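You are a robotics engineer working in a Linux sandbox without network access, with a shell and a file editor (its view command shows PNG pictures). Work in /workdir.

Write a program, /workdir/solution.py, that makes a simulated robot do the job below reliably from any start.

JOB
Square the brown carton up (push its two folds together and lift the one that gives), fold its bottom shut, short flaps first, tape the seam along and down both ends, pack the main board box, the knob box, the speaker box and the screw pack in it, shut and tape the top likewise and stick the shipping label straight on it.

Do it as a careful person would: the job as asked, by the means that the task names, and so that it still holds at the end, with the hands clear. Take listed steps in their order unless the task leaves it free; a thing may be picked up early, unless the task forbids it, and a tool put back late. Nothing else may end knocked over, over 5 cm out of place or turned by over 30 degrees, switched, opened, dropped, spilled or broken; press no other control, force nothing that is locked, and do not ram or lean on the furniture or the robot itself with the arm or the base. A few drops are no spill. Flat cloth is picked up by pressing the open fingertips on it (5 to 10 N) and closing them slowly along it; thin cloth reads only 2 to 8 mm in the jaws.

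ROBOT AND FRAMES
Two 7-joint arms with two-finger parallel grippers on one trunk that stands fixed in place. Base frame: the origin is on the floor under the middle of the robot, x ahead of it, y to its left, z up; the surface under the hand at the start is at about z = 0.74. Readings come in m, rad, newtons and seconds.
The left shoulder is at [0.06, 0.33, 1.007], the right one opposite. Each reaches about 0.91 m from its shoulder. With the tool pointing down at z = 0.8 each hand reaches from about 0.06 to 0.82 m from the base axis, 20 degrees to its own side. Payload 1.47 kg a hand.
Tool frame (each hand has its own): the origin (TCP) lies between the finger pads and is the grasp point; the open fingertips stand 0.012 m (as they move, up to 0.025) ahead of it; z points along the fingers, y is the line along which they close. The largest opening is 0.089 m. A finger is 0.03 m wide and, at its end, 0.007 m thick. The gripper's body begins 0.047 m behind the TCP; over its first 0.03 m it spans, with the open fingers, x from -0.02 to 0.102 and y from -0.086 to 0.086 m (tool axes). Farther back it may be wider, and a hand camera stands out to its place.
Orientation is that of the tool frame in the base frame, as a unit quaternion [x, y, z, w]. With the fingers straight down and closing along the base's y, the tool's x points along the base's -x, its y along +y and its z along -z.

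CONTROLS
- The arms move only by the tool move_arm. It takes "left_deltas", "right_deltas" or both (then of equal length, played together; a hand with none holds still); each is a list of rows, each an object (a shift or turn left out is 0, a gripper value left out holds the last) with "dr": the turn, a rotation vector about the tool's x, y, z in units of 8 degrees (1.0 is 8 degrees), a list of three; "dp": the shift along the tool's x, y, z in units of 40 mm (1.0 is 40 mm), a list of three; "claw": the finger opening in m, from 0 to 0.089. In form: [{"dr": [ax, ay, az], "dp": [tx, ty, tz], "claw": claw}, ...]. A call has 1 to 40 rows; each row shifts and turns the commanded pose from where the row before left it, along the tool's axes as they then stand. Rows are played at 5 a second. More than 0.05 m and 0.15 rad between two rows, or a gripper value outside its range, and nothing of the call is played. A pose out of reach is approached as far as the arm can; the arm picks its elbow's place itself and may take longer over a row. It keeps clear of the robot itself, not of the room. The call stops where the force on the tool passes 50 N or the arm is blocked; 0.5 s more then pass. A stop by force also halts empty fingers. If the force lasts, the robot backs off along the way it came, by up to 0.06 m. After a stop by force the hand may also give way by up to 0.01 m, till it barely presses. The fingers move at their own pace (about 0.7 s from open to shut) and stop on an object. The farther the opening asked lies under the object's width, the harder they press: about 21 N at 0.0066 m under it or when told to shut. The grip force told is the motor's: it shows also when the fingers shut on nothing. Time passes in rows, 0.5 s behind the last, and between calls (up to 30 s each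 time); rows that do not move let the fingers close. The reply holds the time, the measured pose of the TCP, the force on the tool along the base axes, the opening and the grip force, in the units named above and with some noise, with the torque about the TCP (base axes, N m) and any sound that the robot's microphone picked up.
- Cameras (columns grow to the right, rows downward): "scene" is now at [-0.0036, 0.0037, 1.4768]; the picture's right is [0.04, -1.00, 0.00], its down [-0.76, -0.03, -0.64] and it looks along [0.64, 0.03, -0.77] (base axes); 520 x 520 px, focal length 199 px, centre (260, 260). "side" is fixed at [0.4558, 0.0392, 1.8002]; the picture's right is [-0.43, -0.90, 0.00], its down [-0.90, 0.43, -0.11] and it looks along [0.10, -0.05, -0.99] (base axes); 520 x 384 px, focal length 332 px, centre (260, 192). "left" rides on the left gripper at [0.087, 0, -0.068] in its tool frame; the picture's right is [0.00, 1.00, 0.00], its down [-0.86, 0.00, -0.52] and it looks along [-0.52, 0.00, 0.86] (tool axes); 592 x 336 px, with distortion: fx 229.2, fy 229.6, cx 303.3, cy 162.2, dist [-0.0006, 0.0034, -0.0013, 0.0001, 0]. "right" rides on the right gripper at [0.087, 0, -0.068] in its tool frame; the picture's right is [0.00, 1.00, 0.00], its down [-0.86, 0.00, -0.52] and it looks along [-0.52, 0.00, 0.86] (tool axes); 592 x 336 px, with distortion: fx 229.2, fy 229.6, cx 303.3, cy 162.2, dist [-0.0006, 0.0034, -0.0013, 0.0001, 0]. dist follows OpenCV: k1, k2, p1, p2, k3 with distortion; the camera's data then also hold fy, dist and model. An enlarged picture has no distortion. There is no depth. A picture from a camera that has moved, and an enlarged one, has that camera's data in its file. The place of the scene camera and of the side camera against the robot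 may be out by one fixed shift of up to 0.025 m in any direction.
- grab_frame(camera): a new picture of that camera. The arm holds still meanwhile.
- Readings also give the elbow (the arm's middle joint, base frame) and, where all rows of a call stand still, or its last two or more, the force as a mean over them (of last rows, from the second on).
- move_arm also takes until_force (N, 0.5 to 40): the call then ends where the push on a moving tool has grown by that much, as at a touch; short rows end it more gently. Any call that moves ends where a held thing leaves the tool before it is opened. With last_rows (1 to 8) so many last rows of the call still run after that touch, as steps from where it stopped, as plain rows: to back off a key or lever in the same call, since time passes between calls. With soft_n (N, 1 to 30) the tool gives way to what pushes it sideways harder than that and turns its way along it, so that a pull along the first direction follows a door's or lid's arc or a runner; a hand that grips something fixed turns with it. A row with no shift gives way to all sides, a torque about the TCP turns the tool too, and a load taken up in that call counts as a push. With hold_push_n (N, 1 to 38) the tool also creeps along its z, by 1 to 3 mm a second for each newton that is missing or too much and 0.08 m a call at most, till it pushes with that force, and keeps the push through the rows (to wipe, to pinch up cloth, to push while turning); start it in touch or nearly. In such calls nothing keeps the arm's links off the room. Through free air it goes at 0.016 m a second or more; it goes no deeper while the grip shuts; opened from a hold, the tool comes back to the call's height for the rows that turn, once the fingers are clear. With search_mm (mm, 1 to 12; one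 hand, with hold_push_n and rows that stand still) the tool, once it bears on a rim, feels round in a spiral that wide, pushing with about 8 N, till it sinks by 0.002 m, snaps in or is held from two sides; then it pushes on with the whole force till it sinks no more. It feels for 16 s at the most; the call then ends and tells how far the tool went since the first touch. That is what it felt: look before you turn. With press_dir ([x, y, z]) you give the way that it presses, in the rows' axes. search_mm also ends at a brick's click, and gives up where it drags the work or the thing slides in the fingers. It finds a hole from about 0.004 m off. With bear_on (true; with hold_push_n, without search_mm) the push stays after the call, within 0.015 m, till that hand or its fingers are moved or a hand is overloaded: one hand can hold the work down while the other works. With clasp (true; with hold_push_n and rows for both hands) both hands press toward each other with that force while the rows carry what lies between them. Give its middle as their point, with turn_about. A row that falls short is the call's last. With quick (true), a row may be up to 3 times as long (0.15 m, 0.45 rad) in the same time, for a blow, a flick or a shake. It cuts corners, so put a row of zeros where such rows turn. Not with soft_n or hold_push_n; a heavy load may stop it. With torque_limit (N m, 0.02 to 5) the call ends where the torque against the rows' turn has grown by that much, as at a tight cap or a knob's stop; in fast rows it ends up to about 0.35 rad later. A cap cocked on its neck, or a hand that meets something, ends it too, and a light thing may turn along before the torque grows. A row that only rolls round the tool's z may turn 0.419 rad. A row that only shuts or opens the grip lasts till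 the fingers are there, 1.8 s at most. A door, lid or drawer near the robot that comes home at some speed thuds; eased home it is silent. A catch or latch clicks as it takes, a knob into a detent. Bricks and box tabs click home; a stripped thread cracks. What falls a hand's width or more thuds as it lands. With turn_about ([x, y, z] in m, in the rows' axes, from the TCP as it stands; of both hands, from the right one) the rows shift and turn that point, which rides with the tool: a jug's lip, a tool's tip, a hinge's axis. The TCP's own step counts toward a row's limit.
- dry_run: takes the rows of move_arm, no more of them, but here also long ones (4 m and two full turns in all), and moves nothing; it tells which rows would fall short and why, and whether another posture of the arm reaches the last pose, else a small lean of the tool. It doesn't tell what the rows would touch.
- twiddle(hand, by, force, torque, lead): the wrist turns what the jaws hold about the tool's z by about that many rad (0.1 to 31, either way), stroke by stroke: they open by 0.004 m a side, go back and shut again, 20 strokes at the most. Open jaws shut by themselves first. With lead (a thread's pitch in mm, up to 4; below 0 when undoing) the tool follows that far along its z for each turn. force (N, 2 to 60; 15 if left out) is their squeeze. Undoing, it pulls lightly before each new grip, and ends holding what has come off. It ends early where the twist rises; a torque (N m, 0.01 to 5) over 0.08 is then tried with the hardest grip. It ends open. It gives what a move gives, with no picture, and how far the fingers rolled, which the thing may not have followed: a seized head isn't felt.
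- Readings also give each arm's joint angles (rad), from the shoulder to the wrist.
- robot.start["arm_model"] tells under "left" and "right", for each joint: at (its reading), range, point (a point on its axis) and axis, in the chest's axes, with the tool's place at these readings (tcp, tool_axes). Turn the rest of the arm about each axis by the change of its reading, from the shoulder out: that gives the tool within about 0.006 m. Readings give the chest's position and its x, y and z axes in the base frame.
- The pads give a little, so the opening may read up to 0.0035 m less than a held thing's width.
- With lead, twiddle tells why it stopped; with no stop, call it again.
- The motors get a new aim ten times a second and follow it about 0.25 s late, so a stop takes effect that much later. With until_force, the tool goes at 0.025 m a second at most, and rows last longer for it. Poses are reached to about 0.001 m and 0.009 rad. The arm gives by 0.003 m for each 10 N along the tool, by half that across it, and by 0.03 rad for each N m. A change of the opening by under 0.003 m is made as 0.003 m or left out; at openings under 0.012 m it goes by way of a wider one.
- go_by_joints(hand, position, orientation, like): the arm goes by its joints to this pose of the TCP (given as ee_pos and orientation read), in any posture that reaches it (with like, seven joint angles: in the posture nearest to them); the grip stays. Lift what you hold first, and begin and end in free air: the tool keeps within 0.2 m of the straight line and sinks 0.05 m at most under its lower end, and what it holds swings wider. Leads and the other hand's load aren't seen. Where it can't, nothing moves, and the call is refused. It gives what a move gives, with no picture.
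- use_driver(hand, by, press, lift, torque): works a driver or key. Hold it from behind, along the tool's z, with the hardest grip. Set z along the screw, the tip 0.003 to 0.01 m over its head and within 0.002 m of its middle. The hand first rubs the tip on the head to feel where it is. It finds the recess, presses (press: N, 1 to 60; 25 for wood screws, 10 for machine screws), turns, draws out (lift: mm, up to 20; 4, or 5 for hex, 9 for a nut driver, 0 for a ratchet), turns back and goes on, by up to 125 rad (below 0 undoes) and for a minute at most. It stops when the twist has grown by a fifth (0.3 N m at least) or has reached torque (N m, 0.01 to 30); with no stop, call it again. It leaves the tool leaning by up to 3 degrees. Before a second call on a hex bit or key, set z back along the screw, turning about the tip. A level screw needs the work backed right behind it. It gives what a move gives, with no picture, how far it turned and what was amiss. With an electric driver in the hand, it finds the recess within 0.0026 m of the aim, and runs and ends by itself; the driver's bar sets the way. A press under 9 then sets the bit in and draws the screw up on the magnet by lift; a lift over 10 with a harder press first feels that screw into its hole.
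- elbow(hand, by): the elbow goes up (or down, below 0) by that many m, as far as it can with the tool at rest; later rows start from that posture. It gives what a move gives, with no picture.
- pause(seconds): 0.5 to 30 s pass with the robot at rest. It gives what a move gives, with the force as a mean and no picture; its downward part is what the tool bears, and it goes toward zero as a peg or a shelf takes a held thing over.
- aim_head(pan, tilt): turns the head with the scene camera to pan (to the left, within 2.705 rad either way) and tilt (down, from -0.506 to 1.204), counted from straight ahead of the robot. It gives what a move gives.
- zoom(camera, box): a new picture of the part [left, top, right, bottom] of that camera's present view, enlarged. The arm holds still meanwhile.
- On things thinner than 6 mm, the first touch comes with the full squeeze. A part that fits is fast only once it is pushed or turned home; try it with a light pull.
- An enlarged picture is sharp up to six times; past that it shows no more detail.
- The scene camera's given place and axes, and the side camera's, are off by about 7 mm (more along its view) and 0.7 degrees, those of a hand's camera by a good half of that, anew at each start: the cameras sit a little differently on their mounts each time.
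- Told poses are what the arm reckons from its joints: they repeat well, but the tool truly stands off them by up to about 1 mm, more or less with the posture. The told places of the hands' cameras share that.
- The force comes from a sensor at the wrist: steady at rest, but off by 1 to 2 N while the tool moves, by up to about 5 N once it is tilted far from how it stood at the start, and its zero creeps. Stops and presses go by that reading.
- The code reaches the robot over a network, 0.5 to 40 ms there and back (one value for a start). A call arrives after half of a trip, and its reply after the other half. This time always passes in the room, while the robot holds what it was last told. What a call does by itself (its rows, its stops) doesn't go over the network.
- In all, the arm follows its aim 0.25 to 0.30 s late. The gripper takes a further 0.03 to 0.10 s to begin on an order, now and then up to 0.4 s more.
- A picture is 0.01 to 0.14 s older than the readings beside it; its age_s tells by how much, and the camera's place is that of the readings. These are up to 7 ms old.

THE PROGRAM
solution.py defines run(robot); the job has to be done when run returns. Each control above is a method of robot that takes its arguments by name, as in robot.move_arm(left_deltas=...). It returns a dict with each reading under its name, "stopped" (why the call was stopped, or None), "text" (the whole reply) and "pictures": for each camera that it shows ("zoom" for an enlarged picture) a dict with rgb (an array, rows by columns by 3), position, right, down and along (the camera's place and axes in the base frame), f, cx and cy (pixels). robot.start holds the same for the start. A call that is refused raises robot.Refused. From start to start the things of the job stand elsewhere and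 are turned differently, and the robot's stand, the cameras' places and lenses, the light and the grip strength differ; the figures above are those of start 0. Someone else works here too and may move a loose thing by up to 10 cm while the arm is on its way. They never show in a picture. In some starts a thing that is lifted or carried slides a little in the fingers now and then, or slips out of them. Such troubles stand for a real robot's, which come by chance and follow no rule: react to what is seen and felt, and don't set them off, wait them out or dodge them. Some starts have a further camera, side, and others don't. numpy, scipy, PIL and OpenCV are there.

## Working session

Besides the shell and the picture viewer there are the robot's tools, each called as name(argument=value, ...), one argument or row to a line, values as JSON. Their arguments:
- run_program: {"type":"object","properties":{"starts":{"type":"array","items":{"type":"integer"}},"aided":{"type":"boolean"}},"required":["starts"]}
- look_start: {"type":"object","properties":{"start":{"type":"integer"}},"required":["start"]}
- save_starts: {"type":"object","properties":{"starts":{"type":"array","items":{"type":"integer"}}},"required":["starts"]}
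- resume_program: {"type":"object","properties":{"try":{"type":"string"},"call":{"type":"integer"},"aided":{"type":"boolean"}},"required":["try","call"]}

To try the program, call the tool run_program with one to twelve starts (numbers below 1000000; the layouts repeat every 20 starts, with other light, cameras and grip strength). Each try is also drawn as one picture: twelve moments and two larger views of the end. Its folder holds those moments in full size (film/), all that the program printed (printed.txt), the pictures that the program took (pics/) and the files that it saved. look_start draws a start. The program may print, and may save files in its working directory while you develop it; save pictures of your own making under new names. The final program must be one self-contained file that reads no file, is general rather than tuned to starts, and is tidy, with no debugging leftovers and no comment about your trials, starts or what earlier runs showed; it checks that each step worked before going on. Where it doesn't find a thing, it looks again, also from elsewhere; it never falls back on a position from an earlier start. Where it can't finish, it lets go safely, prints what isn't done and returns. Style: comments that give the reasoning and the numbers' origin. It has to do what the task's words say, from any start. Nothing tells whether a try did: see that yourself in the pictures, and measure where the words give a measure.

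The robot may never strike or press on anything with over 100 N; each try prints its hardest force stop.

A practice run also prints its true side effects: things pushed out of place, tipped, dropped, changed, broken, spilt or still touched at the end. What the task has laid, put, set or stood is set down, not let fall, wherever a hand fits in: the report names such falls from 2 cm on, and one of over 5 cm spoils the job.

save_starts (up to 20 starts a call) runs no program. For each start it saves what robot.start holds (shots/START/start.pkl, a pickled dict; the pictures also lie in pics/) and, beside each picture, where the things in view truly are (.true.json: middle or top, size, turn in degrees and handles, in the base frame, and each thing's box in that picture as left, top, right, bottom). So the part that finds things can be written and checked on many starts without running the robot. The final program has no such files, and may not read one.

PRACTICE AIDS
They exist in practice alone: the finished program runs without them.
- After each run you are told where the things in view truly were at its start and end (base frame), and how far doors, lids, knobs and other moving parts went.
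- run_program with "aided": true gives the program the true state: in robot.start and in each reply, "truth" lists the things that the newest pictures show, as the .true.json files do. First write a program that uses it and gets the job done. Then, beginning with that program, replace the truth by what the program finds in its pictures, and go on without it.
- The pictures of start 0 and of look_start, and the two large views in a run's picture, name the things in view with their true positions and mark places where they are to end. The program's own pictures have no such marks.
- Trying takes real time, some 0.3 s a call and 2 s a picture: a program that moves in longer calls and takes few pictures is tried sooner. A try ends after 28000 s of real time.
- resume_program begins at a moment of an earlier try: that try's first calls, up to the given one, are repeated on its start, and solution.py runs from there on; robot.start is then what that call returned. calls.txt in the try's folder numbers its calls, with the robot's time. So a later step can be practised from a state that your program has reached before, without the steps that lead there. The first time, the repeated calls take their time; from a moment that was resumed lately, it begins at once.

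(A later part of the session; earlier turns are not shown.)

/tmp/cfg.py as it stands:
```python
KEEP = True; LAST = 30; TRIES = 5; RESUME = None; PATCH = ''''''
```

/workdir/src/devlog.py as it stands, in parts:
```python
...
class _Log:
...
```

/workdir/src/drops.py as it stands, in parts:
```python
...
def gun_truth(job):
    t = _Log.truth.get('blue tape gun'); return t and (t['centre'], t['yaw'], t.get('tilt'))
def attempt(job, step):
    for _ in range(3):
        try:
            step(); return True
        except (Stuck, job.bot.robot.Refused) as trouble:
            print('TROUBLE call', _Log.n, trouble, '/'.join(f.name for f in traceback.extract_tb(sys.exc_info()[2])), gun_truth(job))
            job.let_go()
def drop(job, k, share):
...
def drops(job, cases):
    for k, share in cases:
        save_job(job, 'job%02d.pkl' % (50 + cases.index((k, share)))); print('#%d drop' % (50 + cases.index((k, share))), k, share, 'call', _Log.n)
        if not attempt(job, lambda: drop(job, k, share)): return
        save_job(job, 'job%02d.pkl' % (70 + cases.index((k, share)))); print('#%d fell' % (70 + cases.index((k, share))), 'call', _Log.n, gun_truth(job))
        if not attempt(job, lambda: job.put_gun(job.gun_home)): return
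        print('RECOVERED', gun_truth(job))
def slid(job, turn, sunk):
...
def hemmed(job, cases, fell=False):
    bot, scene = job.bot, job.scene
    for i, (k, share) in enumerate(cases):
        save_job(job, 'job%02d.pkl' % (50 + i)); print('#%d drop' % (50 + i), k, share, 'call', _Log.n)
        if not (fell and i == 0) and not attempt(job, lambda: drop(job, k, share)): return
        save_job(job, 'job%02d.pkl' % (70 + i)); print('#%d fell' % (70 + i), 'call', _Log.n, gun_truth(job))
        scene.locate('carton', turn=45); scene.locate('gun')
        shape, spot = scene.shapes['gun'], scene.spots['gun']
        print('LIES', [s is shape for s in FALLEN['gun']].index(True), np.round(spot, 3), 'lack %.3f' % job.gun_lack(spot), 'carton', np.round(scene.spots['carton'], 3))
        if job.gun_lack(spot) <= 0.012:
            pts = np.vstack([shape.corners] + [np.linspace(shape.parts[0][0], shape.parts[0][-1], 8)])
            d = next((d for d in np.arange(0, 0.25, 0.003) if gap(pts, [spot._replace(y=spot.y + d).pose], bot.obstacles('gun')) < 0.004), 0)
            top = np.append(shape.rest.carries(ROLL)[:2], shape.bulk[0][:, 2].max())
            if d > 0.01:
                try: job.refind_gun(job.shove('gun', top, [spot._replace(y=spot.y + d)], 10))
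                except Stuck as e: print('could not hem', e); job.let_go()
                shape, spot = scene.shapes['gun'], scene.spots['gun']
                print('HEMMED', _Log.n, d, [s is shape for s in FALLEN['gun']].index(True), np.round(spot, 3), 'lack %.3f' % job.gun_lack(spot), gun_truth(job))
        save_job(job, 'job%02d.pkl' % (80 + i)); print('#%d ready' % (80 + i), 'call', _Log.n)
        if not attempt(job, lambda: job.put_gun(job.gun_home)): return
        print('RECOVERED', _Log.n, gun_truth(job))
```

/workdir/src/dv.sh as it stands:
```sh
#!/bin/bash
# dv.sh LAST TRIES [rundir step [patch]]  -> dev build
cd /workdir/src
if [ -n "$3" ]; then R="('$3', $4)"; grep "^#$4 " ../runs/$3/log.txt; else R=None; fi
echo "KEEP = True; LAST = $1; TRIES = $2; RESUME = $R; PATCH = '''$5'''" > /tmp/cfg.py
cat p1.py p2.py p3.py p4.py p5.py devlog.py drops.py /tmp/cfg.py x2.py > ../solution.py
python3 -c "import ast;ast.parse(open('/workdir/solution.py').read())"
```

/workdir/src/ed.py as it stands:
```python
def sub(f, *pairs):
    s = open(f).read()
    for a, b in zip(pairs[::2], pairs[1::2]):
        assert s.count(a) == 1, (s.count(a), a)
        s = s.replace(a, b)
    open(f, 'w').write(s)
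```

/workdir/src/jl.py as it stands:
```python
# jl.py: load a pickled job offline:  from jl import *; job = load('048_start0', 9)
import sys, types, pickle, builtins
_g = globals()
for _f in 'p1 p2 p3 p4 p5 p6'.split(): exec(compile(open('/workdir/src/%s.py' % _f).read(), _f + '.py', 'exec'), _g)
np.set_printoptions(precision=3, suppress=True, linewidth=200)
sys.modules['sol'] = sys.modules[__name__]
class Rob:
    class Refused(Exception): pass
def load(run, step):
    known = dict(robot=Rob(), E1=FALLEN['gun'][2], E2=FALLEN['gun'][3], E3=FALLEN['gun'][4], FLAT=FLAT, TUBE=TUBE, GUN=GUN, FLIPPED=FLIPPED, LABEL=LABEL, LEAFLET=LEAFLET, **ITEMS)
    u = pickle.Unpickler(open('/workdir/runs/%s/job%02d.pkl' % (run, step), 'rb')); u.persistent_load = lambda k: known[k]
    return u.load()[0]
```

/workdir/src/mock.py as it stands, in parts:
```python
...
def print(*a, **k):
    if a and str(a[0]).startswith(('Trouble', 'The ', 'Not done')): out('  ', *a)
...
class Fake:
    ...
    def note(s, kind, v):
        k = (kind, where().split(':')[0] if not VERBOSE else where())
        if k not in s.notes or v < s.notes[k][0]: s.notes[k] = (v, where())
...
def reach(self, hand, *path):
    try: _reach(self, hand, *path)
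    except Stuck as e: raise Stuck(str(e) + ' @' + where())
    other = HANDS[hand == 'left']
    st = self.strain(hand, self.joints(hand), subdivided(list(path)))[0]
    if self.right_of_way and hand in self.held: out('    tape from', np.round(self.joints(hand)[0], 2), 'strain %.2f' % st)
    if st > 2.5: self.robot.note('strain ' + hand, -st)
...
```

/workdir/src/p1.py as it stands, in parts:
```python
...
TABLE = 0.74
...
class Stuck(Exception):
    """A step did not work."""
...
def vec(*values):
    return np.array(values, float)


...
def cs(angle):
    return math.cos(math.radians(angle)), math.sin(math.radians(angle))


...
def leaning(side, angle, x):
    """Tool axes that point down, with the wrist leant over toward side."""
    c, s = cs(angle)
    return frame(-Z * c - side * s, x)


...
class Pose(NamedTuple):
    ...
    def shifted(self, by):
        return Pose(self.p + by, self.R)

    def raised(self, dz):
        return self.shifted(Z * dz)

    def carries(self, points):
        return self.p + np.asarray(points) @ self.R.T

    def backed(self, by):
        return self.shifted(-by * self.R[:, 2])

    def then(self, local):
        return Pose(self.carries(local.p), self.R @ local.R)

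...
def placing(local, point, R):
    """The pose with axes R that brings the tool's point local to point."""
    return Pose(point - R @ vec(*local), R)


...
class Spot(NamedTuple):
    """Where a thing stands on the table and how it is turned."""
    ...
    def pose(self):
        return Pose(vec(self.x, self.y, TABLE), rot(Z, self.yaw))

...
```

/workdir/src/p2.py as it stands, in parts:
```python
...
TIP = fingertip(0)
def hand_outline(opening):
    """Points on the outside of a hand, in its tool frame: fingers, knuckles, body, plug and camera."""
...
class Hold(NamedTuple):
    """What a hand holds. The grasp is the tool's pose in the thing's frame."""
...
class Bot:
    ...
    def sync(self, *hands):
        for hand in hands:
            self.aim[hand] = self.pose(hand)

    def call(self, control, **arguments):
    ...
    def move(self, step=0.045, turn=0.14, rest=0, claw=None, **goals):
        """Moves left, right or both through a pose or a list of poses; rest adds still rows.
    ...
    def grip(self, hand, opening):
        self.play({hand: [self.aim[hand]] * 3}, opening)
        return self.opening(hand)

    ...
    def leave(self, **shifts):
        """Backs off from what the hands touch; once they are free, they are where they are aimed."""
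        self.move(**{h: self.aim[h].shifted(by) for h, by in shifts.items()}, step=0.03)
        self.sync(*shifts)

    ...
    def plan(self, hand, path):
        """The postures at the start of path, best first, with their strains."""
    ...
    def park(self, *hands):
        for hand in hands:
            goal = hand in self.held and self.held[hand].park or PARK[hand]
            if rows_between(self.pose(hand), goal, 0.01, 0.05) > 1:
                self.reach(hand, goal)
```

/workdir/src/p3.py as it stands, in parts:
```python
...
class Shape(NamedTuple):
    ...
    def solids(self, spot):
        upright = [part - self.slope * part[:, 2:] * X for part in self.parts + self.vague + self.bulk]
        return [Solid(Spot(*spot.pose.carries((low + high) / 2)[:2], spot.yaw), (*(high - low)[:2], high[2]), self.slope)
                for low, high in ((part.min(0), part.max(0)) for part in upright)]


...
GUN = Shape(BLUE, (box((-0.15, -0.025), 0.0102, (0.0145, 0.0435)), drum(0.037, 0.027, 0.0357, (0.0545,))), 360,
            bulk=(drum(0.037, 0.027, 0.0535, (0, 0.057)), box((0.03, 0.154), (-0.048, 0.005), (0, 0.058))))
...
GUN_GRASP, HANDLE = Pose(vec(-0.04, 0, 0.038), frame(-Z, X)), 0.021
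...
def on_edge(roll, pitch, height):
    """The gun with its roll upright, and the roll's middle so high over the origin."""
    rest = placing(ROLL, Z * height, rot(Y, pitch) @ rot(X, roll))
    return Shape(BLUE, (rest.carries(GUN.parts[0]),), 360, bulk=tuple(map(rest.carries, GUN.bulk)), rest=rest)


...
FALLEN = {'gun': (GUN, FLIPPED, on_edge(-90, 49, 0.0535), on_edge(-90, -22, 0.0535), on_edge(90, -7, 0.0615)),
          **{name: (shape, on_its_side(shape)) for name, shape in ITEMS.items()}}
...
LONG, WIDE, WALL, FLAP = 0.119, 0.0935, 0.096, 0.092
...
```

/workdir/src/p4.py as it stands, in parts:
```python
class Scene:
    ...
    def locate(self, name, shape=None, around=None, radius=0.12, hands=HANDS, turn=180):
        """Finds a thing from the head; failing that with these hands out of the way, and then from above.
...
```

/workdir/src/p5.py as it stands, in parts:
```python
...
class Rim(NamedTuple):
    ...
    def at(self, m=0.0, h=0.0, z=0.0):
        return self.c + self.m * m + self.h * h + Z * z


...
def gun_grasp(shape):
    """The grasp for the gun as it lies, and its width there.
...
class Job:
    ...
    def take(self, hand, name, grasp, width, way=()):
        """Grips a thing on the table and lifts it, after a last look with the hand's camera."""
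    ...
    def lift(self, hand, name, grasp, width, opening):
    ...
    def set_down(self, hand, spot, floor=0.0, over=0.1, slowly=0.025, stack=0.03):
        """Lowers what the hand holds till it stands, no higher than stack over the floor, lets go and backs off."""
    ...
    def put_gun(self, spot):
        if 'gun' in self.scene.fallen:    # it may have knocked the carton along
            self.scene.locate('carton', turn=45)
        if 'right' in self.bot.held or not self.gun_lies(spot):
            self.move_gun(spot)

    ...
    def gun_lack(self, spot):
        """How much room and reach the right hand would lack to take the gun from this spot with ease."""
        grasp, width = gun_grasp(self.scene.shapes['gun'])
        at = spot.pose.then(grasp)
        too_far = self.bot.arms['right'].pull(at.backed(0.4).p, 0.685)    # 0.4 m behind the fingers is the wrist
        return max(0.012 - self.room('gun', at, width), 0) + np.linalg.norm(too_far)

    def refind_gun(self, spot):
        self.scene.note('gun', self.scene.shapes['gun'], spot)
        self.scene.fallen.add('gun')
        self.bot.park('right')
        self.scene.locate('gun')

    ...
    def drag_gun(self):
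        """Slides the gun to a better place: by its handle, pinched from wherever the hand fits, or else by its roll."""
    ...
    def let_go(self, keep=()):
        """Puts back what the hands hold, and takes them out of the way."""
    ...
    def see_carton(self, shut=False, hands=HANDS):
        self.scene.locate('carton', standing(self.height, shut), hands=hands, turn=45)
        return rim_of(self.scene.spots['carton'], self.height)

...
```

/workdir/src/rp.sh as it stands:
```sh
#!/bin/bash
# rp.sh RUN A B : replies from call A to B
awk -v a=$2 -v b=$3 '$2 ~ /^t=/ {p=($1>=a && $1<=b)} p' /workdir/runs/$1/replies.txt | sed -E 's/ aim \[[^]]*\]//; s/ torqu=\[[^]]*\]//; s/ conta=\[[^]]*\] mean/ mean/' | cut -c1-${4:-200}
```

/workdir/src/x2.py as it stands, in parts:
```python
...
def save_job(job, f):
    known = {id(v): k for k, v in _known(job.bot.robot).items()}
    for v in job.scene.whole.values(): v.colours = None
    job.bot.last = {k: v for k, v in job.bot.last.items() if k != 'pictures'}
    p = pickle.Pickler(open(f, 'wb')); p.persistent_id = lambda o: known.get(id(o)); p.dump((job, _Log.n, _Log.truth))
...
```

```bash
cd /workdir/src; cat >> drops.py <<'E'
def against(job, x, yaw):
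    bot, scene = job.bot, job.scene
    attempt(job, lambda: drop(job, 1, .5)); scene.locate('carton', turn=45); scene.locate('gun')
    print('LIES', [s is scene.shapes['gun'] for s in FALLEN['gun']].index(True), np.round(scene.spots['gun'], 3), gun_truth(job))
    if job.gun_lack(scene.spots['gun']) > 0.012: job.drag_gun()
    shape, start = scene.shapes['gun'], scene.spots['gun']; grasp, width = gun_grasp(shape)
    assert width > HANDLE
    wall = scene.spots['carton'].y - WIDE
    to = Spot(x, wall - 0.03 - 0.09, yaw); at = start.pose.then(grasp)
    bot.reach('right', at.backed(0.13), at, at.raised(0.1), to.pose.then(grasp).raised(0.1), to.pose.then(grasp))
    job.lift('right', 'gun', grasp, width, 0.089)
    bot.move(right=to.pose.then(grasp).raised(0.1))
    job.set_down('right', to); bot.park('right')
    push = [placing((0, 0, TIP), vec(x + 0.0 * cs(yaw)[0], y, TABLE + 0.012), leaning(-Y, 45, -Y)) for y in (to.y - 0.055, wall - 0.075)]
    bot.reach('right', push[0].raised(0.12), *push)
    bot.move(right=push[0], step=0.02, claw=0, rest=3)
    bot.move(right=push[1], step=0.005, rest=2)
    bot.move(right=[push[0], push[0].raised(0.15)], step=0.02)
    job.refind_gun(to._replace(y=wall - 0.03)); scene.locate('carton', turn=45)
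    print('AGAINST', _Log.n, [s is scene.shapes['gun'] for s in FALLEN['gun']].index(True), np.round(scene.spots['gun'], 3), 'wall', round(wall, 3), 'lack %.3f' % job.gun_lack(scene.spots['gun']), gun_truth(job))
    save_job(job, 'job80.pkl'); print('#80 ready call', _Log.n)
    for _ in range(2):
        try: job.put_gun(job.gun_home); print('RECOVERED', _Log.n, gun_truth(job)); break
        except Stuck as e: print('TROUBLE call', _Log.n, e); job.let_go()
E
./dv.sh 19 3 075_start111 19 'against(job, 0.63, 0)'; grep -n "def leaning" -A6 p1.py
```

```text
#19 tape the top: call 442 t=927 cpu=115
69:def leaning(side, angle, x):
70-    """Tool axes that point down, with the wrist leant over toward side."""
71-    c, s = cs(angle)
72-    return frame(-Z * c - side * s, x)
73-
74-
75-def block(xs, ys, zs):
```

resume_program(
  try="075_start111",
  call=442,
  aided=true,
)

```text
start 111: the program ran to its end; ended at 996 s after 32 calls; force stops 0; side effects: none; picture: runs/076_start111/film.png
truly, at the start (base frame, m): brown carton middle [0.467, -0.184, 0.742], turned -81.0 degrees; main board box middle [0.401, 0.021, 0.753], turned -3.0 degrees; brown carton inside top [0.426, -0.19, 0.833], turned -81.0 degrees; knob box middle [0.482, 0.156, 0.754], turned -1.0 degrees; speaker box middle [0.378, 0.182, 0.755], turned -172.0 degrees; screw pack middle [0.698, -0.109, 0.756], turned 134.0 degrees; shipping label middle [0.587, 0.092, 0.815], turned -59.0 degrees; label feeder middle [0.609, 0.106, 0.777], turned -59.0 degrees; brown carton left bottom flap middle [0.375, -0.173, 0.749], turned to 0.0 degrees (shut 90.0, open 0.0); brown carton front bottom flap middle [0.375, -0.198, 0.742], turned to 0.0 degrees (shut 90.0, open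 0.0); brown carton left wall middle [0.464, -0.159, 0.749], turned to 2.0 degrees (shut 90.0, open 0.0); brown carton back bottom flap middle [0.402, -0.376, 0.752], turned to 0.0 degrees (shut 90.0, open 0.0); brown carton back wall middle [0.495, -0.361, 0.752], turned to 178.0 degrees (shut 90.0, open 0.0); brown carton left top flap middle [0.552, -0.145, 0.749], turned to 0.0 degrees (shut 90.0, open 0.0); brown carton front top flap middle [0.56, -0.169, 0.742], turned to 0.0 degrees (shut 90.0, open 0.0); brown carton back top flap middle [0.588, -0.347, 0.752], turned to 0.0 degrees (shut 90.0, open 0.0)
truly, at the end (base frame, m): brown carton middle [0.502, -0.296, 0.79], turned -179.0 degrees; main board box middle [0.555, -0.266, 0.76], turned -88.0 degrees; brown carton inside top [0.501, -0.205, 0.748], turned -179.0 degrees; knob box middle [0.451, -0.274, 0.761], turned -90.0 degrees; speaker box middle [0.536, -0.193, 0.762], turned 1.0 degrees; screw pack middle [0.464, -0.196, 0.764], turned 120.0 degrees; shipping label middle [0.587, 0.092, 0.815], turned -59.0 degrees; brown carton front top flap middle [0.502, -0.261, 0.866], turned to 51.7 degrees (shut 90.0, open 0.0); brown carton right top flap middle [0.429, -0.205, 0.836], turned to 88.1 degrees (shut 90.0, open 0.0); brown carton right wall middle [0.383, -0.206, 0.79], turned to 89.2 degrees (shut 90.0, open 0.0); brown carton back top flap middle [0.498, -0.149, 0.866], turned to 52.8 degrees (shut 90.0, open 0.0); brown carton left top flap middle [0.571, -0.204, 0.836], turned to 88.1 degrees (shut 90.0, open 0.0); brown carton front bottom flap middle [0.502, -0.251, 0.742], turned to 90.0 degrees (shut 90.0, open 0.0)
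truly, parts that move: brown carton left bottom flap turns from 90 (shut) to 0 (open) degrees: 0 at the start, 0 to 113.6 on the way, 89.7 at the end; brown carton front bottom flap turns from 90 (shut) to 0 (open) degrees: 0 at the start, -0.1 to 90.3 on the way, 90 at the end; brown carton left wall turns from 90 (shut) to 0 (open) degrees: 2 at the start, 2 to 135 on the way, 89.2 at the end; brown carton back bottom flap turns from 90 (shut) to 0 (open) degrees: 0 at the start, -0.1 to 90.3 on the way, 90 at the end; brown carton back wall turns from 90 (shut) to 0 (open) degrees: 178 at the start, 45 to 178 on the way, 90.8 at the end; brown carton left top flap turns from 90 (shut) to 0 (open) degrees: 0 at the start, 0 to 112.2 on the way, 88.1 at the end; brown carton front top flap turns from 90 (shut) to 0 (open) degrees: 0 at the start, -0.1 to 89.8 on the way, 51.7 at the end; brown carton back top flap turns from 90 (shut) to 0 (open) degrees: 0 at the start, -1.4 to 90.3 on the way, 52.8 at the end
```

```bash
cd /workdir; cut -c1-200 runs/076_start111/log.txt | tail -32
```

```text
  look 443 carton scene [  0.497  -0.204 180.671] 0.93 err -3.5 0.5 -0.3 ([0.503, -0.297, 0.79], -179.0, 90) bbf=90.0 btf=52.8 bw=90.8 fbf=90.0 ftf=51.7 ltf=88.1 lw=89.2 rtf=88.2 rw=89.2
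  look 444 gun scene [ 0.627 -0.589 15.298] 0.97  
  look 449 gun right [ 0.628 -0.586 15.173] 0.86 err -1.6 1.0 0.2 
    held 453 gun [ 1.  17.  29.4] tilt 0 0 yaw 0
    held 454 gun [ 1.6 17.1 30.5] tilt 90 90 yaw 0
   joints 461 left [ 0.  -0.5 -0.3  2.1 -0.2  1.5 -0.3] t=960
  look 468 carton scene [  0.497  -0.204 180.766] 0.93 err -3.8 0.7 -0.2 ([0.502, -0.296, 0.79], -179.0, 90) btf=52.8 fbf=90.0 ftf=51.7 ltf=88.1 rtf=88.1 rw=89.2
  look 469 gun scene [  0.629  -0.236 -42.512] 0.74  
  look 473 gun right [   0.668   -0.288 -140.859] 0.53 err -1.6 1.8 0.1 
LIES 0 [   0.668   -0.288 -140.859] None
Traceback (most recent call last):
  File "solution.py", line 2261, in run
    try: exec(PATCH, dict(globals(), job=job, robot=robot))
         ~~~~^^^^^^^^^^^^^^^^^^^^^^^^^^^^^^^^^^^^^^^^^^^^^^
  File "<string>", line 1, in <module>
  File "solution.py", line 2222, in against
    assert width > HANDLE
           ^^^^^^^^^^^^^^
AssertionError

END call 474 t=996 cpu=24 ([0.502, -0.296, 0.79], -179.0, 90) btf=52.8 fbf=90.0 ftf=51.7 ltf=88.1 rtf=88.1
```

```bash
cd /workdir/src; python3 - <<'E'
import ed
ed.sub('drops.py',"""    attempt(job, lambda: drop(job, 1, .5)); scene.locate('carton', turn=45); scene.locate('gun')
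    print('LIES', [s is scene.shapes['gun'] for s in FALLEN['gun']].index(True), np.round(scene.spots['gun'], 3), gun_truth(job))
""","""    for case in ((1, .1), (0, .95), (1, .9), (1, .5)):
        attempt(job, lambda: drop(job, *case)); scene.locate('carton', turn=45); scene.locate('gun')
        print('LIES', case, _Log.n, [s is scene.shapes['gun'] for s in FALLEN['gun']].index(True), np.round(scene.spots['gun'], 3), gun_truth(job))
        if gun_grasp(scene.shapes['gun'])[1] > HANDLE: break
        if not attempt(job, lambda: job.put_gun(job.gun_home)): return
        print('RECOVERED', _Log.n, gun_truth(job))
""")
E
./dv.sh 19 3 075_start111 19 'against(job, 0.63, 0)'
```

```text
#19 tape the top: call 442 t=927 cpu=115
```

resume_program(
  try="075_start111",
  call=442,
  aided=true,
)

```text
start 111: the program ran to its end; ended at 1019 s after 45 calls; force stops 0; side effects: none; picture: runs/077_start111/film.png
truly, at the start (base frame, m): brown carton middle [0.467, -0.184, 0.742], turned -81.0 degrees; main board box middle [0.401, 0.021, 0.753], turned -3.0 degrees; brown carton inside top [0.426, -0.19, 0.833], turned -81.0 degrees; knob box middle [0.482, 0.156, 0.754], turned -1.0 degrees; speaker box middle [0.378, 0.182, 0.755], turned -172.0 degrees; screw pack middle [0.698, -0.109, 0.756], turned 134.0 degrees; shipping label middle [0.587, 0.092, 0.815], turned -59.0 degrees; label feeder middle [0.609, 0.106, 0.777], turned -59.0 degrees; brown carton left bottom flap middle [0.375, -0.173, 0.749], turned to 0.0 degrees (shut 90.0, open 0.0); brown carton front bottom flap middle [0.375, -0.198, 0.742], turned to 0.0 degrees (shut 90.0, open 0.0); brown carton left wall middle [0.464, -0.159, 0.749], turned to 2.0 degrees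 (shut 90.0, open 0.0); brown carton back bottom flap middle [0.402, -0.376, 0.752], turned to 0.0 degrees (shut 90.0, open 0.0); brown carton back wall middle [0.495, -0.361, 0.752], turned to 178.0 degrees (shut 90.0, open 0.0); brown carton left top flap middle [0.552, -0.145, 0.749], turned to 0.0 degrees (shut 90.0, open 0.0); brown carton front top flap middle [0.56, -0.169, 0.742], turned to 0.0 degrees (shut 90.0, open 0.0); brown carton back top flap middle [0.588, -0.347, 0.752], turned to 0.0 degrees (shut 90.0, open 0.0)
truly, at the end (base frame, m): brown carton middle [0.503, -0.297, 0.79], turned -179.0 degrees; main board box middle [0.555, -0.267, 0.76], turned -88.0 degrees; shipping label middle [0.587, 0.092, 0.815], turned -59.0 degrees; blue tape gun middle [0.614, -0.419, 0.827], turned 0.0 degrees; brown carton front top flap middle [0.502, -0.261, 0.866], turned to 51.7 degrees (shut 90.0, open 0.0); brown carton left wall middle [0.617, -0.203, 0.79], turned to 89.2 degrees (shut 90.0, open 0.0); brown carton left top flap middle [0.571, -0.204, 0.836], turned to 88.1 degrees (shut 90.0, open 0.0); brown carton left bottom flap middle [0.571, -0.204, 0.745], turned to 89.7 degrees (shut 90.0, open 0.0); brown carton front bottom flap middle [0.502, -0.251, 0.742], turned to 90.0 degrees (shut 90.0, open 0.0); brown carton back top flap middle [0.498, -0.149, 0.866], turned to 52.8 degrees (shut 90.0, open 0.0); brown carton right top flap middle [0.429, -0.205, 0.836], turned to 88.2 degrees (shut 90.0, open 0.0); leaflet middle [0.86, -0.164, 0.873], turned -85.0 degrees; brown carton back wall middle [0.498, -0.113, 0.79], turned to 90.8 degrees (shut 90.0, open 0.0); brown carton right wall middle [0.383, -0.206, 0.79], turned to 89.2 degrees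 (shut 90.0, open 0.0)
truly, parts that move: brown carton left bottom flap turns from 90 (shut) to 0 (open) degrees: 0 at the start, 0 to 89.7 on the way, 89.7 at the end; brown carton front bottom flap turns from 90 (shut) to 0 (open) degrees: 0 at the start, 0 to 90 on the way, 90 at the end; brown carton left wall turns from 90 (shut) to 0 (open) degrees: 2 at the start, 2 to 89.2 on the way, 89.2 at the end; brown carton back bottom flap turns from 90 (shut) to 0 (open) degrees: 0 at the start, 0 to 0 on the way, 0 at the end; brown carton back wall turns from 90 (shut) to 0 (open) degrees: 178 at the start, 90.8 to 178 on the way, 90.8 at the end; brown carton left top flap turns from 90 (shut) to 0 (open) degrees: 0 at the start, 0 to 88.1 on the way, 88.1 at the end; brown carton front top flap turns from 90 (shut) to 0 (open) degrees: 0 at the start, 0 to 51.7 on the way, 51.7 at the end; brown carton back top flap turns from 90 (shut) to 0 (open) degrees: 0 at the start, 0 to 52.8 on the way, 52.8 at the end
```

```bash
cd /workdir; cut -c1-200 runs/077_start111/log.txt | tail -32; src/rp.sh 077_start111 480 490 | cut -c1-220
```

```text
   joints 461 left [ 0.  -0.5 -0.3  2.1 -0.2  1.5 -0.3] t=959
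  look 468 carton scene [  0.497  -0.205 180.657] 0.92 err -5.5 92.4 -0.3 ([0.503, -0.297, 0.79], -179.0, 90) btf=52.8 fbf=90.0 ftf=51.7 ltf=88.1 rtf=88.2 rw=89.2
  look 469 gun scene [  0.553  -0.452 -16.475] 0.44 err 16.8 12.2 1.5 
  look 475 gun right [  0.556  -0.452 -18.194] 0.50 err 20.2 11.7 -0.2 
  look 475 gun right [  0.556  -0.452 -18.194] 0.50 err 20.2 11.7 -0.2 
LIES (1, 0.1) 476 2 [  0.556  -0.452 -18.194] ([0.541, -0.448, 0.827], -18.0, 90)
   joints 477 right [-0.3  0.9 -0.   0.7  0.   1.9  0. ] t=1002
    held 481 gun [-15.9  -1.   87.5] tilt 90 0 yaw 0
    held 482 gun [-16.   -0.5  87.4] tilt 90 0 yaw 1
    held 483 gun [-15.5  -1.2  87.3] tilt 90 0 yaw 1
    held 484 gun [-15.3  -0.9  87.2] tilt 90 0 yaw 1
    held 485 gun [-16.1  -1.2  87.8] tilt 90 0 yaw -0
   !! call 487 move_arm ['right hand out of reach, approached as far as the arm can: row 2 (row 2: the arm is stretched; short by 0.005 m and 0.0 rad)']
Traceback (most recent call last):
  File "solution.py", line 2265, in run
    try: exec(PATCH, dict(globals(), job=job, robot=robot))
         ~~~~^^^^^^^^^^^^^^^^^^^^^^^^^^^^^^^^^^^^^^^^^^^^^^
  File "<string>", line 1, in <module>
  File "solution.py", line 2232, in against
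    job.set_down('right', to); bot.park('right')
    ~~~~~~~~~~~~^^^^^^^^^^^^^
  File "solution.py", line 1275, in set_down
    bot.leave(**{hand: Z * 0.032 if floor else -0.1 * at.R[:, 2]})
    ~~~~~~~~~^^^^^^^^^^^^^^^^^^^^^^^^^^^^^^^^^^^^^^^^^^^^^^^^^^^^^
  File "solution.py", line 393, in leave
    self.move(**{h: self.aim[h].shifted(by) for h, by in shifts.items()}, step=0.03)
    ~~~~~~~~~^^^^^^^^^^^^^^^^^^^^^^^^^^^^^^^^^^^^^^^^^^^^^^^^^^^^^^^^^^^^^^^^^^^^^^^
  File "solution.py", line 372, in move
    raise Stuck('a move ended early: ' + why)
<run_path>.Stuck: a move ended early: right hand out of reach, approached as far as the arm can: row 2 (row 2: the arm is stretched; short by 0.005 m and 0.0 rad)

END call 487 t=1019 cpu=29 ([0.503, -0.297, 0.79], -179.0, 90) btf=52.8 bw=90.8 fbf=90.0 ftf=51.7 lbf=89.7 ltf=88.1 lw=89.2 rtf=88.2 rw=89.2
480 t=1008.1 <module>/against/lift/grip {} 
    right ee_po=[0.5681, -0.4576, 0.8219] mean =[0.08, -0.7, 0.43] gripp=0.0581 joint=[-0.229, 0.693, -0.038, 1.452, 0.045, 1.426, 0.038] g=27.6
481 t=1010.2 <module>/against/lift/move {} 
    right ee_po=[0.5681, -0.4571, 0.9221] conta=[-0.1, -0.6, -3.9] gripp=0.0581 joint=[-0.227, 0.597, -0.042, 1.318, 0.042, 1.656, 0.045] g=27.9
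482 t=1011.5 run/<module>/against/move {} 
    right ee_po=[0.6433, -0.4185, 0.9211] conta=[-0.5, -0.9, -4.1] gripp=0.0581 joint=[-0.127, 1.016, 0.007, 0.604, -0.065, 1.948, -0.134] g=27.4
483 t=1012.8 set_down/reach/transit/move {} 
    right ee_po=[0.6438, -0.4188, 0.9232] conta=[-0.6, -0.6, -3.6] gripp=0.0581 joint=[-0.127, 1.03, 0.007, 0.572, -0.063, 1.965, -0.134] g=27.7
484 t=1014.3 <module>/against/set_down/move {} 
    right ee_po=[0.6426, -0.4181, 0.8473] conta=[-0.3, -0.5, -4.1] gripp=0.0581 joint=[-0.131, 0.974, 0.01, 0.89, -0.061, 1.705, -0.119] g=27.5
485 t=1016.9 against/set_down/touch {'until_force': 8} stopped in row 10 (right hand): the force on the tool changed by as much as was asked; the commanded pose now lies on the row's line, as far alon
    right ee_po=[0.6434, -0.4178, 0.8217] conta=[-0.1, -0.5, -2.5] gripp=0.0581 joint=[-0.131, 0.995, 0.009, 0.925, -0.061, 1.648, -0.115] g=27.2
486 t=1018.2 <module>/against/set_down/grip {} 
    right ee_po=[0.6423, -0.418, 0.8217] mean =[-0.4, -0.63, -0.05] gripp=0.0648 joint=[-0.131, 0.99, 0.01, 0.935, -0.061, 1.642, -0.115] g=0.0
487 t=1019.4 against/set_down/leave/move {} 
    right ee_po=[0.6606, -0.4172, 0.8633] conta=[-0.3, -0.9, 0.2] gripp=0.0648 joint=[-0.12, 1.239, 0.005, 0.365, -0.059, 1.963, -0.129] g=0.0
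```

```bash
cd /workdir/src; python3 - <<'E'
import ed
ed.sub('drops.py',"def against(job, x, yaw):","def against(job, x, yaw, cases, tag):",
"for case in ((1, .1), (0, .95), (1, .9), (1, .5)):","for case in cases:",
"    job.set_down('right', to); bot.park('right')\n","    try: job.set_down('right', to)\n    except Stuck: job.let_go()\n    bot.park('right')\n",
"save_job(job, 'job80.pkl'); print('#80 ready call', _Log.n)","save_job(job, 'job%d.pkl' % tag); print('#%d ready call' % tag, _Log.n)")
E
./dv.sh 19 3 075_start111 19 'against(job, 0.6, 0, [(1, .1)], 80); against(job, 0.62, 0, [(1, .9), (1, .75), (2, .1)], 81)'
```

```text
#19 tape the top: call 442 t=927 cpu=115
```

resume_program(
  try="075_start111",
  call=442,
  aided=true,
)

```text
start 111: the program ran to its end; ended at 1028 s after 50 calls; force stops 0; side effects: none; picture: runs/078_start111/film.png
truly, at the start (base frame, m): brown carton middle [0.467, -0.184, 0.742], turned -81.0 degrees; main board box middle [0.401, 0.021, 0.753], turned -3.0 degrees; brown carton inside top [0.426, -0.19, 0.833], turned -81.0 degrees; knob box middle [0.482, 0.156, 0.754], turned -1.0 degrees; speaker box middle [0.378, 0.182, 0.755], turned -172.0 degrees; screw pack middle [0.698, -0.109, 0.756], turned 134.0 degrees; shipping label middle [0.587, 0.092, 0.815], turned -59.0 degrees; label feeder middle [0.609, 0.106, 0.777], turned -59.0 degrees; brown carton left bottom flap middle [0.375, -0.173, 0.749], turned to 0.0 degrees (shut 90.0, open 0.0); brown carton front bottom flap middle [0.375, -0.198, 0.742], turned to 0.0 degrees (shut 90.0, open 0.0); brown carton left wall middle [0.464, -0.159, 0.749], turned to 2.0 degrees (shut 90.0, open 0.0); brown carton back bottom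 flap middle [0.402, -0.376, 0.752], turned to 0.0 degrees (shut 90.0, open 0.0); brown carton back wall middle [0.495, -0.361, 0.752], turned to 178.0 degrees (shut 90.0, open 0.0); brown carton left top flap middle [0.552, -0.145, 0.749], turned to 0.0 degrees (shut 90.0, open 0.0); brown carton front top flap middle [0.56, -0.169, 0.742], turned to 0.0 degrees (shut 90.0, open 0.0); brown carton back top flap middle [0.588, -0.347, 0.752], turned to 0.0 degrees (shut 90.0, open 0.0)
truly, at the end (base frame, m): brown carton middle [0.503, -0.297, 0.79], turned -179.0 degrees; main board box middle [0.555, -0.267, 0.76], turned -88.0 degrees; shipping label middle [0.587, 0.092, 0.815], turned -59.0 degrees; brown carton front top flap middle [0.502, -0.261, 0.866], turned to 51.7 degrees (shut 90.0, open 0.0); brown carton right top flap middle [0.429, -0.205, 0.836], turned to 88.2 degrees (shut 90.0, open 0.0); brown carton right wall middle [0.383, -0.206, 0.79], turned to 89.2 degrees (shut 90.0, open 0.0); brown carton back top flap middle [0.498, -0.149, 0.866], turned to 52.8 degrees (shut 90.0, open 0.0); brown carton left top flap middle [0.571, -0.204, 0.836], turned to 88.1 degrees (shut 90.0, open 0.0); blue tape gun middle [0.622, -0.572, 0.769], turned 15.0 degrees; brown carton front bottom flap middle [0.502, -0.251, 0.742], turned to 90.0 degrees (shut 90.0, open 0.0)
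truly, parts that move: brown carton left bottom flap turns from 90 (shut) to 0 (open) degrees: 0 at the start, 0 to 89.7 on the way, 89.7 at the end; brown carton front bottom flap turns from 90 (shut) to 0 (open) degrees: 0 at the start, 0 to 90 on the way, 90 at the end; brown carton left wall turns from 90 (shut) to 0 (open) degrees: 2 at the start, 2 to 89.2 on the way, 89.2 at the end; brown carton back bottom flap turns from 90 (shut) to 0 (open) degrees: 0 at the start, 0 to 0 on the way, 0 at the end; brown carton back wall turns from 90 (shut) to 0 (open) degrees: 178 at the start, 90.8 to 178 on the way, 90.8 at the end; brown carton left top flap turns from 90 (shut) to 0 (open) degrees: 0 at the start, 0 to 88.1 on the way, 88.1 at the end; brown carton front top flap turns from 90 (shut) to 0 (open) degrees: 0 at the start, 0 to 51.7 on the way, 51.7 at the end; brown carton back top flap turns from 90 (shut) to 0 (open) degrees: 0 at the start, 0 to 52.8 on the way, 52.8 at the end
```

```bash
cd /workdir; grep -v "   held" runs/078_start111/log.txt | cut -c1-170 | tail -32
```

```text
  look 443 carton scene [  0.497  -0.204 180.64 ] 0.93 err -5.5 92.5 -0.4 ([0.503, -0.297, 0.79], -179.0, 90) btf=52.8 bw=90.8 fbf=90.0 ftf=51.7 lbf=89.7 ltf=88.1 rtf=88.
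  look 444 gun scene [ 0.627 -0.589 15.315] 0.97 err -2.0 -1.3 0.3 
  look 449 gun right [ 0.628 -0.586 15.179] 0.86 err -1.6 1.2 0.2 
   joints 461 left [ 0.  -0.5 -0.3  2.1 -0.2  1.5 -0.3] t=959
  look 468 carton scene [  0.497  -0.205 180.655] 0.92 err -5.5 92.4 -0.3 ([0.503, -0.297, 0.79], -179.0, 90) btf=52.8 fbf=90.0 ftf=51.7 ltf=88.1 rtf=88.2 rw=89.2
  look 469 gun scene [  0.555  -0.597 -20.844] 0.55 err -1.6 -1.0 0.2 
  look 473 gun right [  0.556  -0.595 -20.756] 0.48 err -0.7 1.1 0.2 
LIES (1, 0.1) 474 0 [  0.556  -0.595 -20.756] ([0.563, -0.58, 0.769], -21.0, 0)
  look 475 gun scene [  0.555  -0.597 -20.866] 0.96 err -1.8 -1.0 0.1 
  look 480 gun right [  0.556  -0.595 -20.916] 0.91 err -0.8 0.5 0.1 
  look 492 gun scene [ 0.625 -0.589 15.598] 0.97 err -1.2 -0.7 0.6 
RECOVERED 492 ([0.622, -0.572, 0.769], 15.0, 0)
Traceback (most recent call last):
  File "solution.py", line 2267, in run
    try: exec(PATCH, dict(globals(), job=job, robot=robot))
         ~~~~^^^^^^^^^^^^^^^^^^^^^^^^^^^^^^^^^^^^^^^^^^^^^^
  File "<string>", line 1, in <module>
  File "solution.py", line 2226, in against
    assert width > HANDLE
           ^^^^^^^^^^^^^^
AssertionError

END call 492 t=1028 cpu=25 ([0.503, -0.297, 0.79], -179.0, 90) btf=52.8 fbf=90.0 ftf=51.7 ltf=88.1 rtf=88.2 rw=89.2
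```

```bash
cd /workdir/src; cat >> drops.py <<'E'
def lean_on(job, k, x, tag):
    bot, scene = job.bot, job.scene
    rim = job.see_carton(); scene.locate('gun')
    wall = scene.spots['carton'].y - WIDE
    gun = Spot(x, wall - 0.036, 181).pose.then(FALLEN['gun'][k].rest); at = gun.then(GUN_GRASP)
    at = at.raised(max(TABLE + 0.004 - at.carries(hand_outline(0.04))[:, 2].min(), 0.002))
    way = [at.shifted(-0.15 * Y + 0.06 * Z), at.shifted(-0.05 * Y), at]
    job.take('right', 'gun', GUN_GRASP, HANDLE, way)
    bot.reach('right', *way); bot.move(right=way[1:], step=0.01, rest=3)
    bot.held.pop('right'); bot.lost['gun'] = gun
    bot.grip('right', 0.05); bot.call('pause', seconds=1); bot.sync('right'); bot.leave(right=-0.06 * Y + 0.01 * Z)
    job.let_go(); scene.locate('carton', turn=45); scene.locate('gun')
    print('AGAINST', _Log.n, k, [s is scene.shapes['gun'] for s in FALLEN['gun']].index(True), np.round(scene.spots['gun'], 3), 'wall', round(wall, 3), 'lack %.3f' % job.gun_lack(scene.spots['gun']), gun_truth(job))
    save_job(job, 'job%d.pkl' % tag); print('#%d ready call' % tag, _Log.n)
    for _ in range(2):
        try: job.put_gun(job.gun_home); print('RECOVERED', _Log.n, gun_truth(job)); return
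        except Stuck as e: print('TROUBLE call', _Log.n, e); job.let_go()
    raise Stuck('no')
E
./dv.sh 19 3 075_start111 19 'lean_on(job, 2, 0.58, 80); lean_on(job, 3, 0.55, 81)'
```

```text
#19 tape the top: call 442 t=927 cpu=115
```

resume_program(
  try="075_start111",
  call=442,
  aided=true,
)

```text
start 111: the program ran to its end; ended at 1182 s after 99 calls; force stops 0; side effects: sk gun is still touched; picture: runs/079_start111/film.png
truly, at the start (base frame, m): brown carton middle [0.467, -0.184, 0.742], turned -81.0 degrees; main board box middle [0.401, 0.021, 0.753], turned -3.0 degrees; brown carton inside top [0.426, -0.19, 0.833], turned -81.0 degrees; knob box middle [0.482, 0.156, 0.754], turned -1.0 degrees; speaker box middle [0.378, 0.182, 0.755], turned -172.0 degrees; screw pack middle [0.698, -0.109, 0.756], turned 134.0 degrees; shipping label middle [0.587, 0.092, 0.815], turned -59.0 degrees; label feeder middle [0.609, 0.106, 0.777], turned -59.0 degrees; brown carton left bottom flap middle [0.375, -0.173, 0.749], turned to 0.0 degrees (shut 90.0, open 0.0); brown carton front bottom flap middle [0.375, -0.198, 0.742], turned to 0.0 degrees (shut 90.0, open 0.0); brown carton left wall middle [0.464, -0.159, 0.749], turned to 2.0 degrees (shut 90.0, open 0.0); brown carton back bottom flap middle [0.402, -0.376, 0.752], turned to 0.0 degrees (shut 90.0, open 0.0); brown carton back wall middle [0.495, -0.361, 0.752], turned to 178.0 degrees (shut 90.0, open 0.0); brown carton left top flap middle [0.552, -0.145, 0.749], turned to 0.0 degrees (shut 90.0, open 0.0); brown carton front top flap middle [0.56, -0.169, 0.742], turned to 0.0 degrees (shut 90.0, open 0.0); brown carton back top flap middle [0.588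, -0.347, 0.752], turned to 0.0 degrees (shut 90.0, open 0.0)
truly, at the end (base frame, m): brown carton middle [0.503, -0.297, 0.79], turned -179.0 degrees; main board box middle [0.555, -0.267, 0.76], turned -88.0 degrees; shipping label middle [0.587, 0.092, 0.815], turned -59.0 degrees; blue tape gun middle [0.621, -0.572, 0.868], turned 15.0 degrees; brown carton front top flap middle [0.502, -0.261, 0.866], turned to 51.7 degrees (shut 90.0, open 0.0); brown carton front bottom flap middle [0.502, -0.251, 0.742], turned to 90.0 degrees (shut 90.0, open 0.0); brown carton left top flap middle [0.571, -0.204, 0.836], turned to 88.1 degrees (shut 90.0, open 0.0); brown carton left bottom flap middle [0.571, -0.204, 0.745], turned to 89.7 degrees (shut 90.0, open 0.0); brown carton right top flap middle [0.429, -0.205, 0.836], turned to 88.2 degrees (shut 90.0, open 0.0); returns bin middle [0.963, -0.7, 1.103], turned -90.0 degrees
truly, parts that move: brown carton left bottom flap turns from 90 (shut) to 0 (open) degrees: 0 at the start, 0 to 89.7 on the way, 89.7 at the end; brown carton front bottom flap turns from 90 (shut) to 0 (open) degrees: 0 at the start, 0 to 90 on the way, 90 at the end; brown carton left wall turns from 90 (shut) to 0 (open) degrees: 2 at the start, 2 to 89.2 on the way, 89.2 at the end; brown carton back bottom flap turns from 90 (shut) to 0 (open) degrees: 0 at the start, 0 to 90 on the way, 90 at the end; brown carton back wall turns from 90 (shut) to 0 (open) degrees: 178 at the start, 90.8 to 178 on the way, 90.8 at the end; brown carton left top flap turns from 90 (shut) to 0 (open) degrees: 0 at the start, 0 to 88.1 on the way, 88.1 at the end; brown carton front top flap turns from 90 (shut) to 0 (open) degrees: 0 at the start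, 0 to 51.7 on the way, 51.7 at the end; brown carton back top flap turns from 90 (shut) to 0 (open) degrees: 0 at the start, 0 to 52.8 on the way, 52.8 at the end
```

```bash
cd /workdir; grep -v "   held" runs/079_start111/log.txt | cut -c1-190 | tail -42
```

```text
  look 472 gun scene [   0.577   -0.333 -181.107] 0.69 err -20.8 -15.6 -2.1 
  look 478 gun right [   0.567   -0.334 -178.691] 0.50 err -31.2 -16.6 0.3 
  look 478 gun right [   0.567   -0.334 -178.691] 0.50 err -31.2 -16.6 0.3 
AGAINST 479 2 2 [   0.567   -0.334 -178.691] wall -0.298 lack 0.056 ([0.598, -0.334, 0.827], -179.0, 90)
#80 ready call 479
  look 480 gun scene [   0.577   -0.333 -181.146] 0.81 err -20.9 -15.6 -2.1 
drag [   0.577   -0.333 -181.146] [   0.577   -0.513 -181.146] 0.0 Pose(p=array([-0.0662,  0.    ,  0.1808]), R=array([[ 1.,  0.,  0.],
       [-0., -1.,  0.],
       [ 0.,  0., -1.]]))
   joints 481 right [ 0.8  0.8 -1.4  1.4  0.8  1.6  2.7] t=1022
   joints 488 right [-0.  -0.5 -0.3  2.1 -0.2  1.5 -0.3] t=1040
  look 489 gun scene [   0.582   -0.515 -180.738] 0.59 err -14.2 -19.3 0.3 
  look 495 gun right [  0.578  -0.512 179.901] 0.40 err -17.9 -15.9 0.9 
  look 495 gun right [  0.578  -0.512 179.901] 0.40 err -17.9 -15.9 0.9 
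   joints 497 right [ 1.  -0.8 -1.4  2.3 -1.   0.8 -2.9] t=1075
   joints 507 right [ 0.3 -0.6 -0.5  2.1 -0.3  1.6 -0.2] t=1097
  look 508 gun scene [  0.645  -0.542 175.441] 0.75 err -0.1 0.1 -0.6 
  look 512 gun right [  0.645  -0.54  175.624] 0.52 err -0.1 2.0 -0.4 
   joints 514 right [-1.   1.3  1.6  1.1 -1.4  1.7 -2.9] t=1129
  look 518 gun right [  0.645  -0.541 175.461] 0.85 err -0.0 1.4 -0.5 
  look 530 gun scene [ 0.624 -0.59  15.309] 0.97 err -1.2 -0.9 0.3 
RECOVERED 530 ([0.621, -0.573, 0.769], 15.0, 0)
  look 531 carton scene [  0.497  -0.205 180.632] 0.93 err -5.5 92.4 -0.4 ([0.503, -0.297, 0.79], -179.0, 90) btf=52.8 fbf=90.0 ftf=51.7 ltf=88.1 rtf=88.2 rw=89.2
  look 532 gun scene [ 0.624 -0.591 15.293] 0.97 err -1.5 -1.1 0.3 
   joints 533 right [-0.9  0.5  0.5  1.6 -0.3  1.1 -0.6] t=1170
  look 537 gun right [ 0.624 -0.588 15.16 ] 0.84 err -0.9 1.2 0.2 
Traceback (most recent call last):
  File "solution.py", line 2285, in run
    try: exec(PATCH, dict(globals(), job=job, robot=robot))
         ~~~~^^^^^^^^^^^^^^^^^^^^^^^^^^^^^^^^^^^^^^^^^^^^^^
  File "<string>", line 1, in <module>
  File "solution.py", line 2254, in lean_on
    bot.reach('right', *way); bot.move(right=way[1:], step=0.01, rest=3)
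    ~~~~~~~~~^^^^^^^^^^^^^^^
  File "solution.py", line 490, in reach
    expect(least < np.inf, 'the %s hand does not reach that far' % hand)
    ~~~~~~^^^^^^^^^^^^^^^^^^^^^^^^^^^^^^^^^^^^^^^^^^^^^^^^^^^^^^^^^^^^^^
  File "solution.py", line 33, in expect
    raise Stuck(trouble)
<run_path>.Stuck: the right hand does not reach that far

END call 541 t=1182 cpu=87 ([0.503, -0.297, 0.79], -179.0, 90) fbf=90.0 ftf=51.7 lbf=89.7 ltf=88.1 rtf=88.2
```

```bash
cd /workdir/src; cat > e3.py <<'E'
from jl import *
job = load('079_start111', 80); bot, scene = job.bot, job.scene
scene.note('gun', GUN, job.gun_home); bot.held['right'] = Hold('gun', GUN_GRASP, HANDLE, GUN.corners); del bot.solids['gun']
wall = -0.298
for yaw in (181, 170):
  for pitch in (-15, -5, 5, 15):
    for x in (0.45, 0.52, 0.6):
        gun = Spot(x, wall - 0.036, yaw).pose.then(on_edge(-90, pitch, 0.0535).rest); at = gun.then(GUN_GRASP)
        up = max(TABLE + 0.004 - at.carries(hand_outline(0.04))[:, 2].min(), 0.002); at = at.raised(up)
        way = [at.shifted(-0.1 * Y + 0.06 * Z), at.shifted(-0.05 * Y), at]
        print(yaw, pitch, x, round(up, 3), bot.plan('right', way)[1][:1])
E
OMP_NUM_THREADS=1 python3 e3.py
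```

```text
181 -15 0.45 0.013 [0.278]
181 -15 0.52 0.013 [0.355]
181 -15 0.6 0.013 [inf]
181 -5 0.45 0.002 [0.272]
181 -5 0.52 0.002 [0.347]
181 -5 0.6 0.002 [inf]
181 5 0.45 0.002 [0.254]
181 5 0.52 0.002 [0.326]
181 5 0.6 0.002 [inf]
181 15 0.45 0.002 [0.237]
181 15 0.52 0.002 [0.305]
181 15 0.6 0.002 [inf]
170 -15 0.45 0.013 [0.24]
170 -15 0.52 0.013 [0.298]
170 -15 0.6 0.013 [1.594]
170 -5 0.45 0.002 [0.235]
170 -5 0.52 0.002 [0.292]
170 -5 0.6 0.002 [0.674]
170 5 0.45 0.002 [0.217]
170 5 0.52 0.002 [0.272]
170 5 0.6 0.002 [0.37]
170 15 0.45 0.002 [0.2]
170 15 0.52 0.002 [0.253]
170 15 0.6 0.002 [0.344]
```

```bash
cd /workdir/src; python3 - <<'E'
import ed
ed.sub('drops.py',"gun = Spot(x, wall - 0.036, 181).pose.then(FALLEN['gun'][k].rest)","gun = Spot(x, wall - 0.036, 181).pose.then(on_edge(-90, -12, 0.0535).rest if k == 3 else FALLEN['gun'][k].rest)",
"at.shifted(-0.15 * Y + 0.06 * Z)","at.shifted(-0.1 * Y + 0.06 * Z)")
E
./dv.sh 19 3 075_start111 19 'lean_on(job, 3, 0.45, 80); lean_on(job, 3, 0.52, 81)'
```

```text
#19 tape the top: call 442 t=927 cpu=115
```

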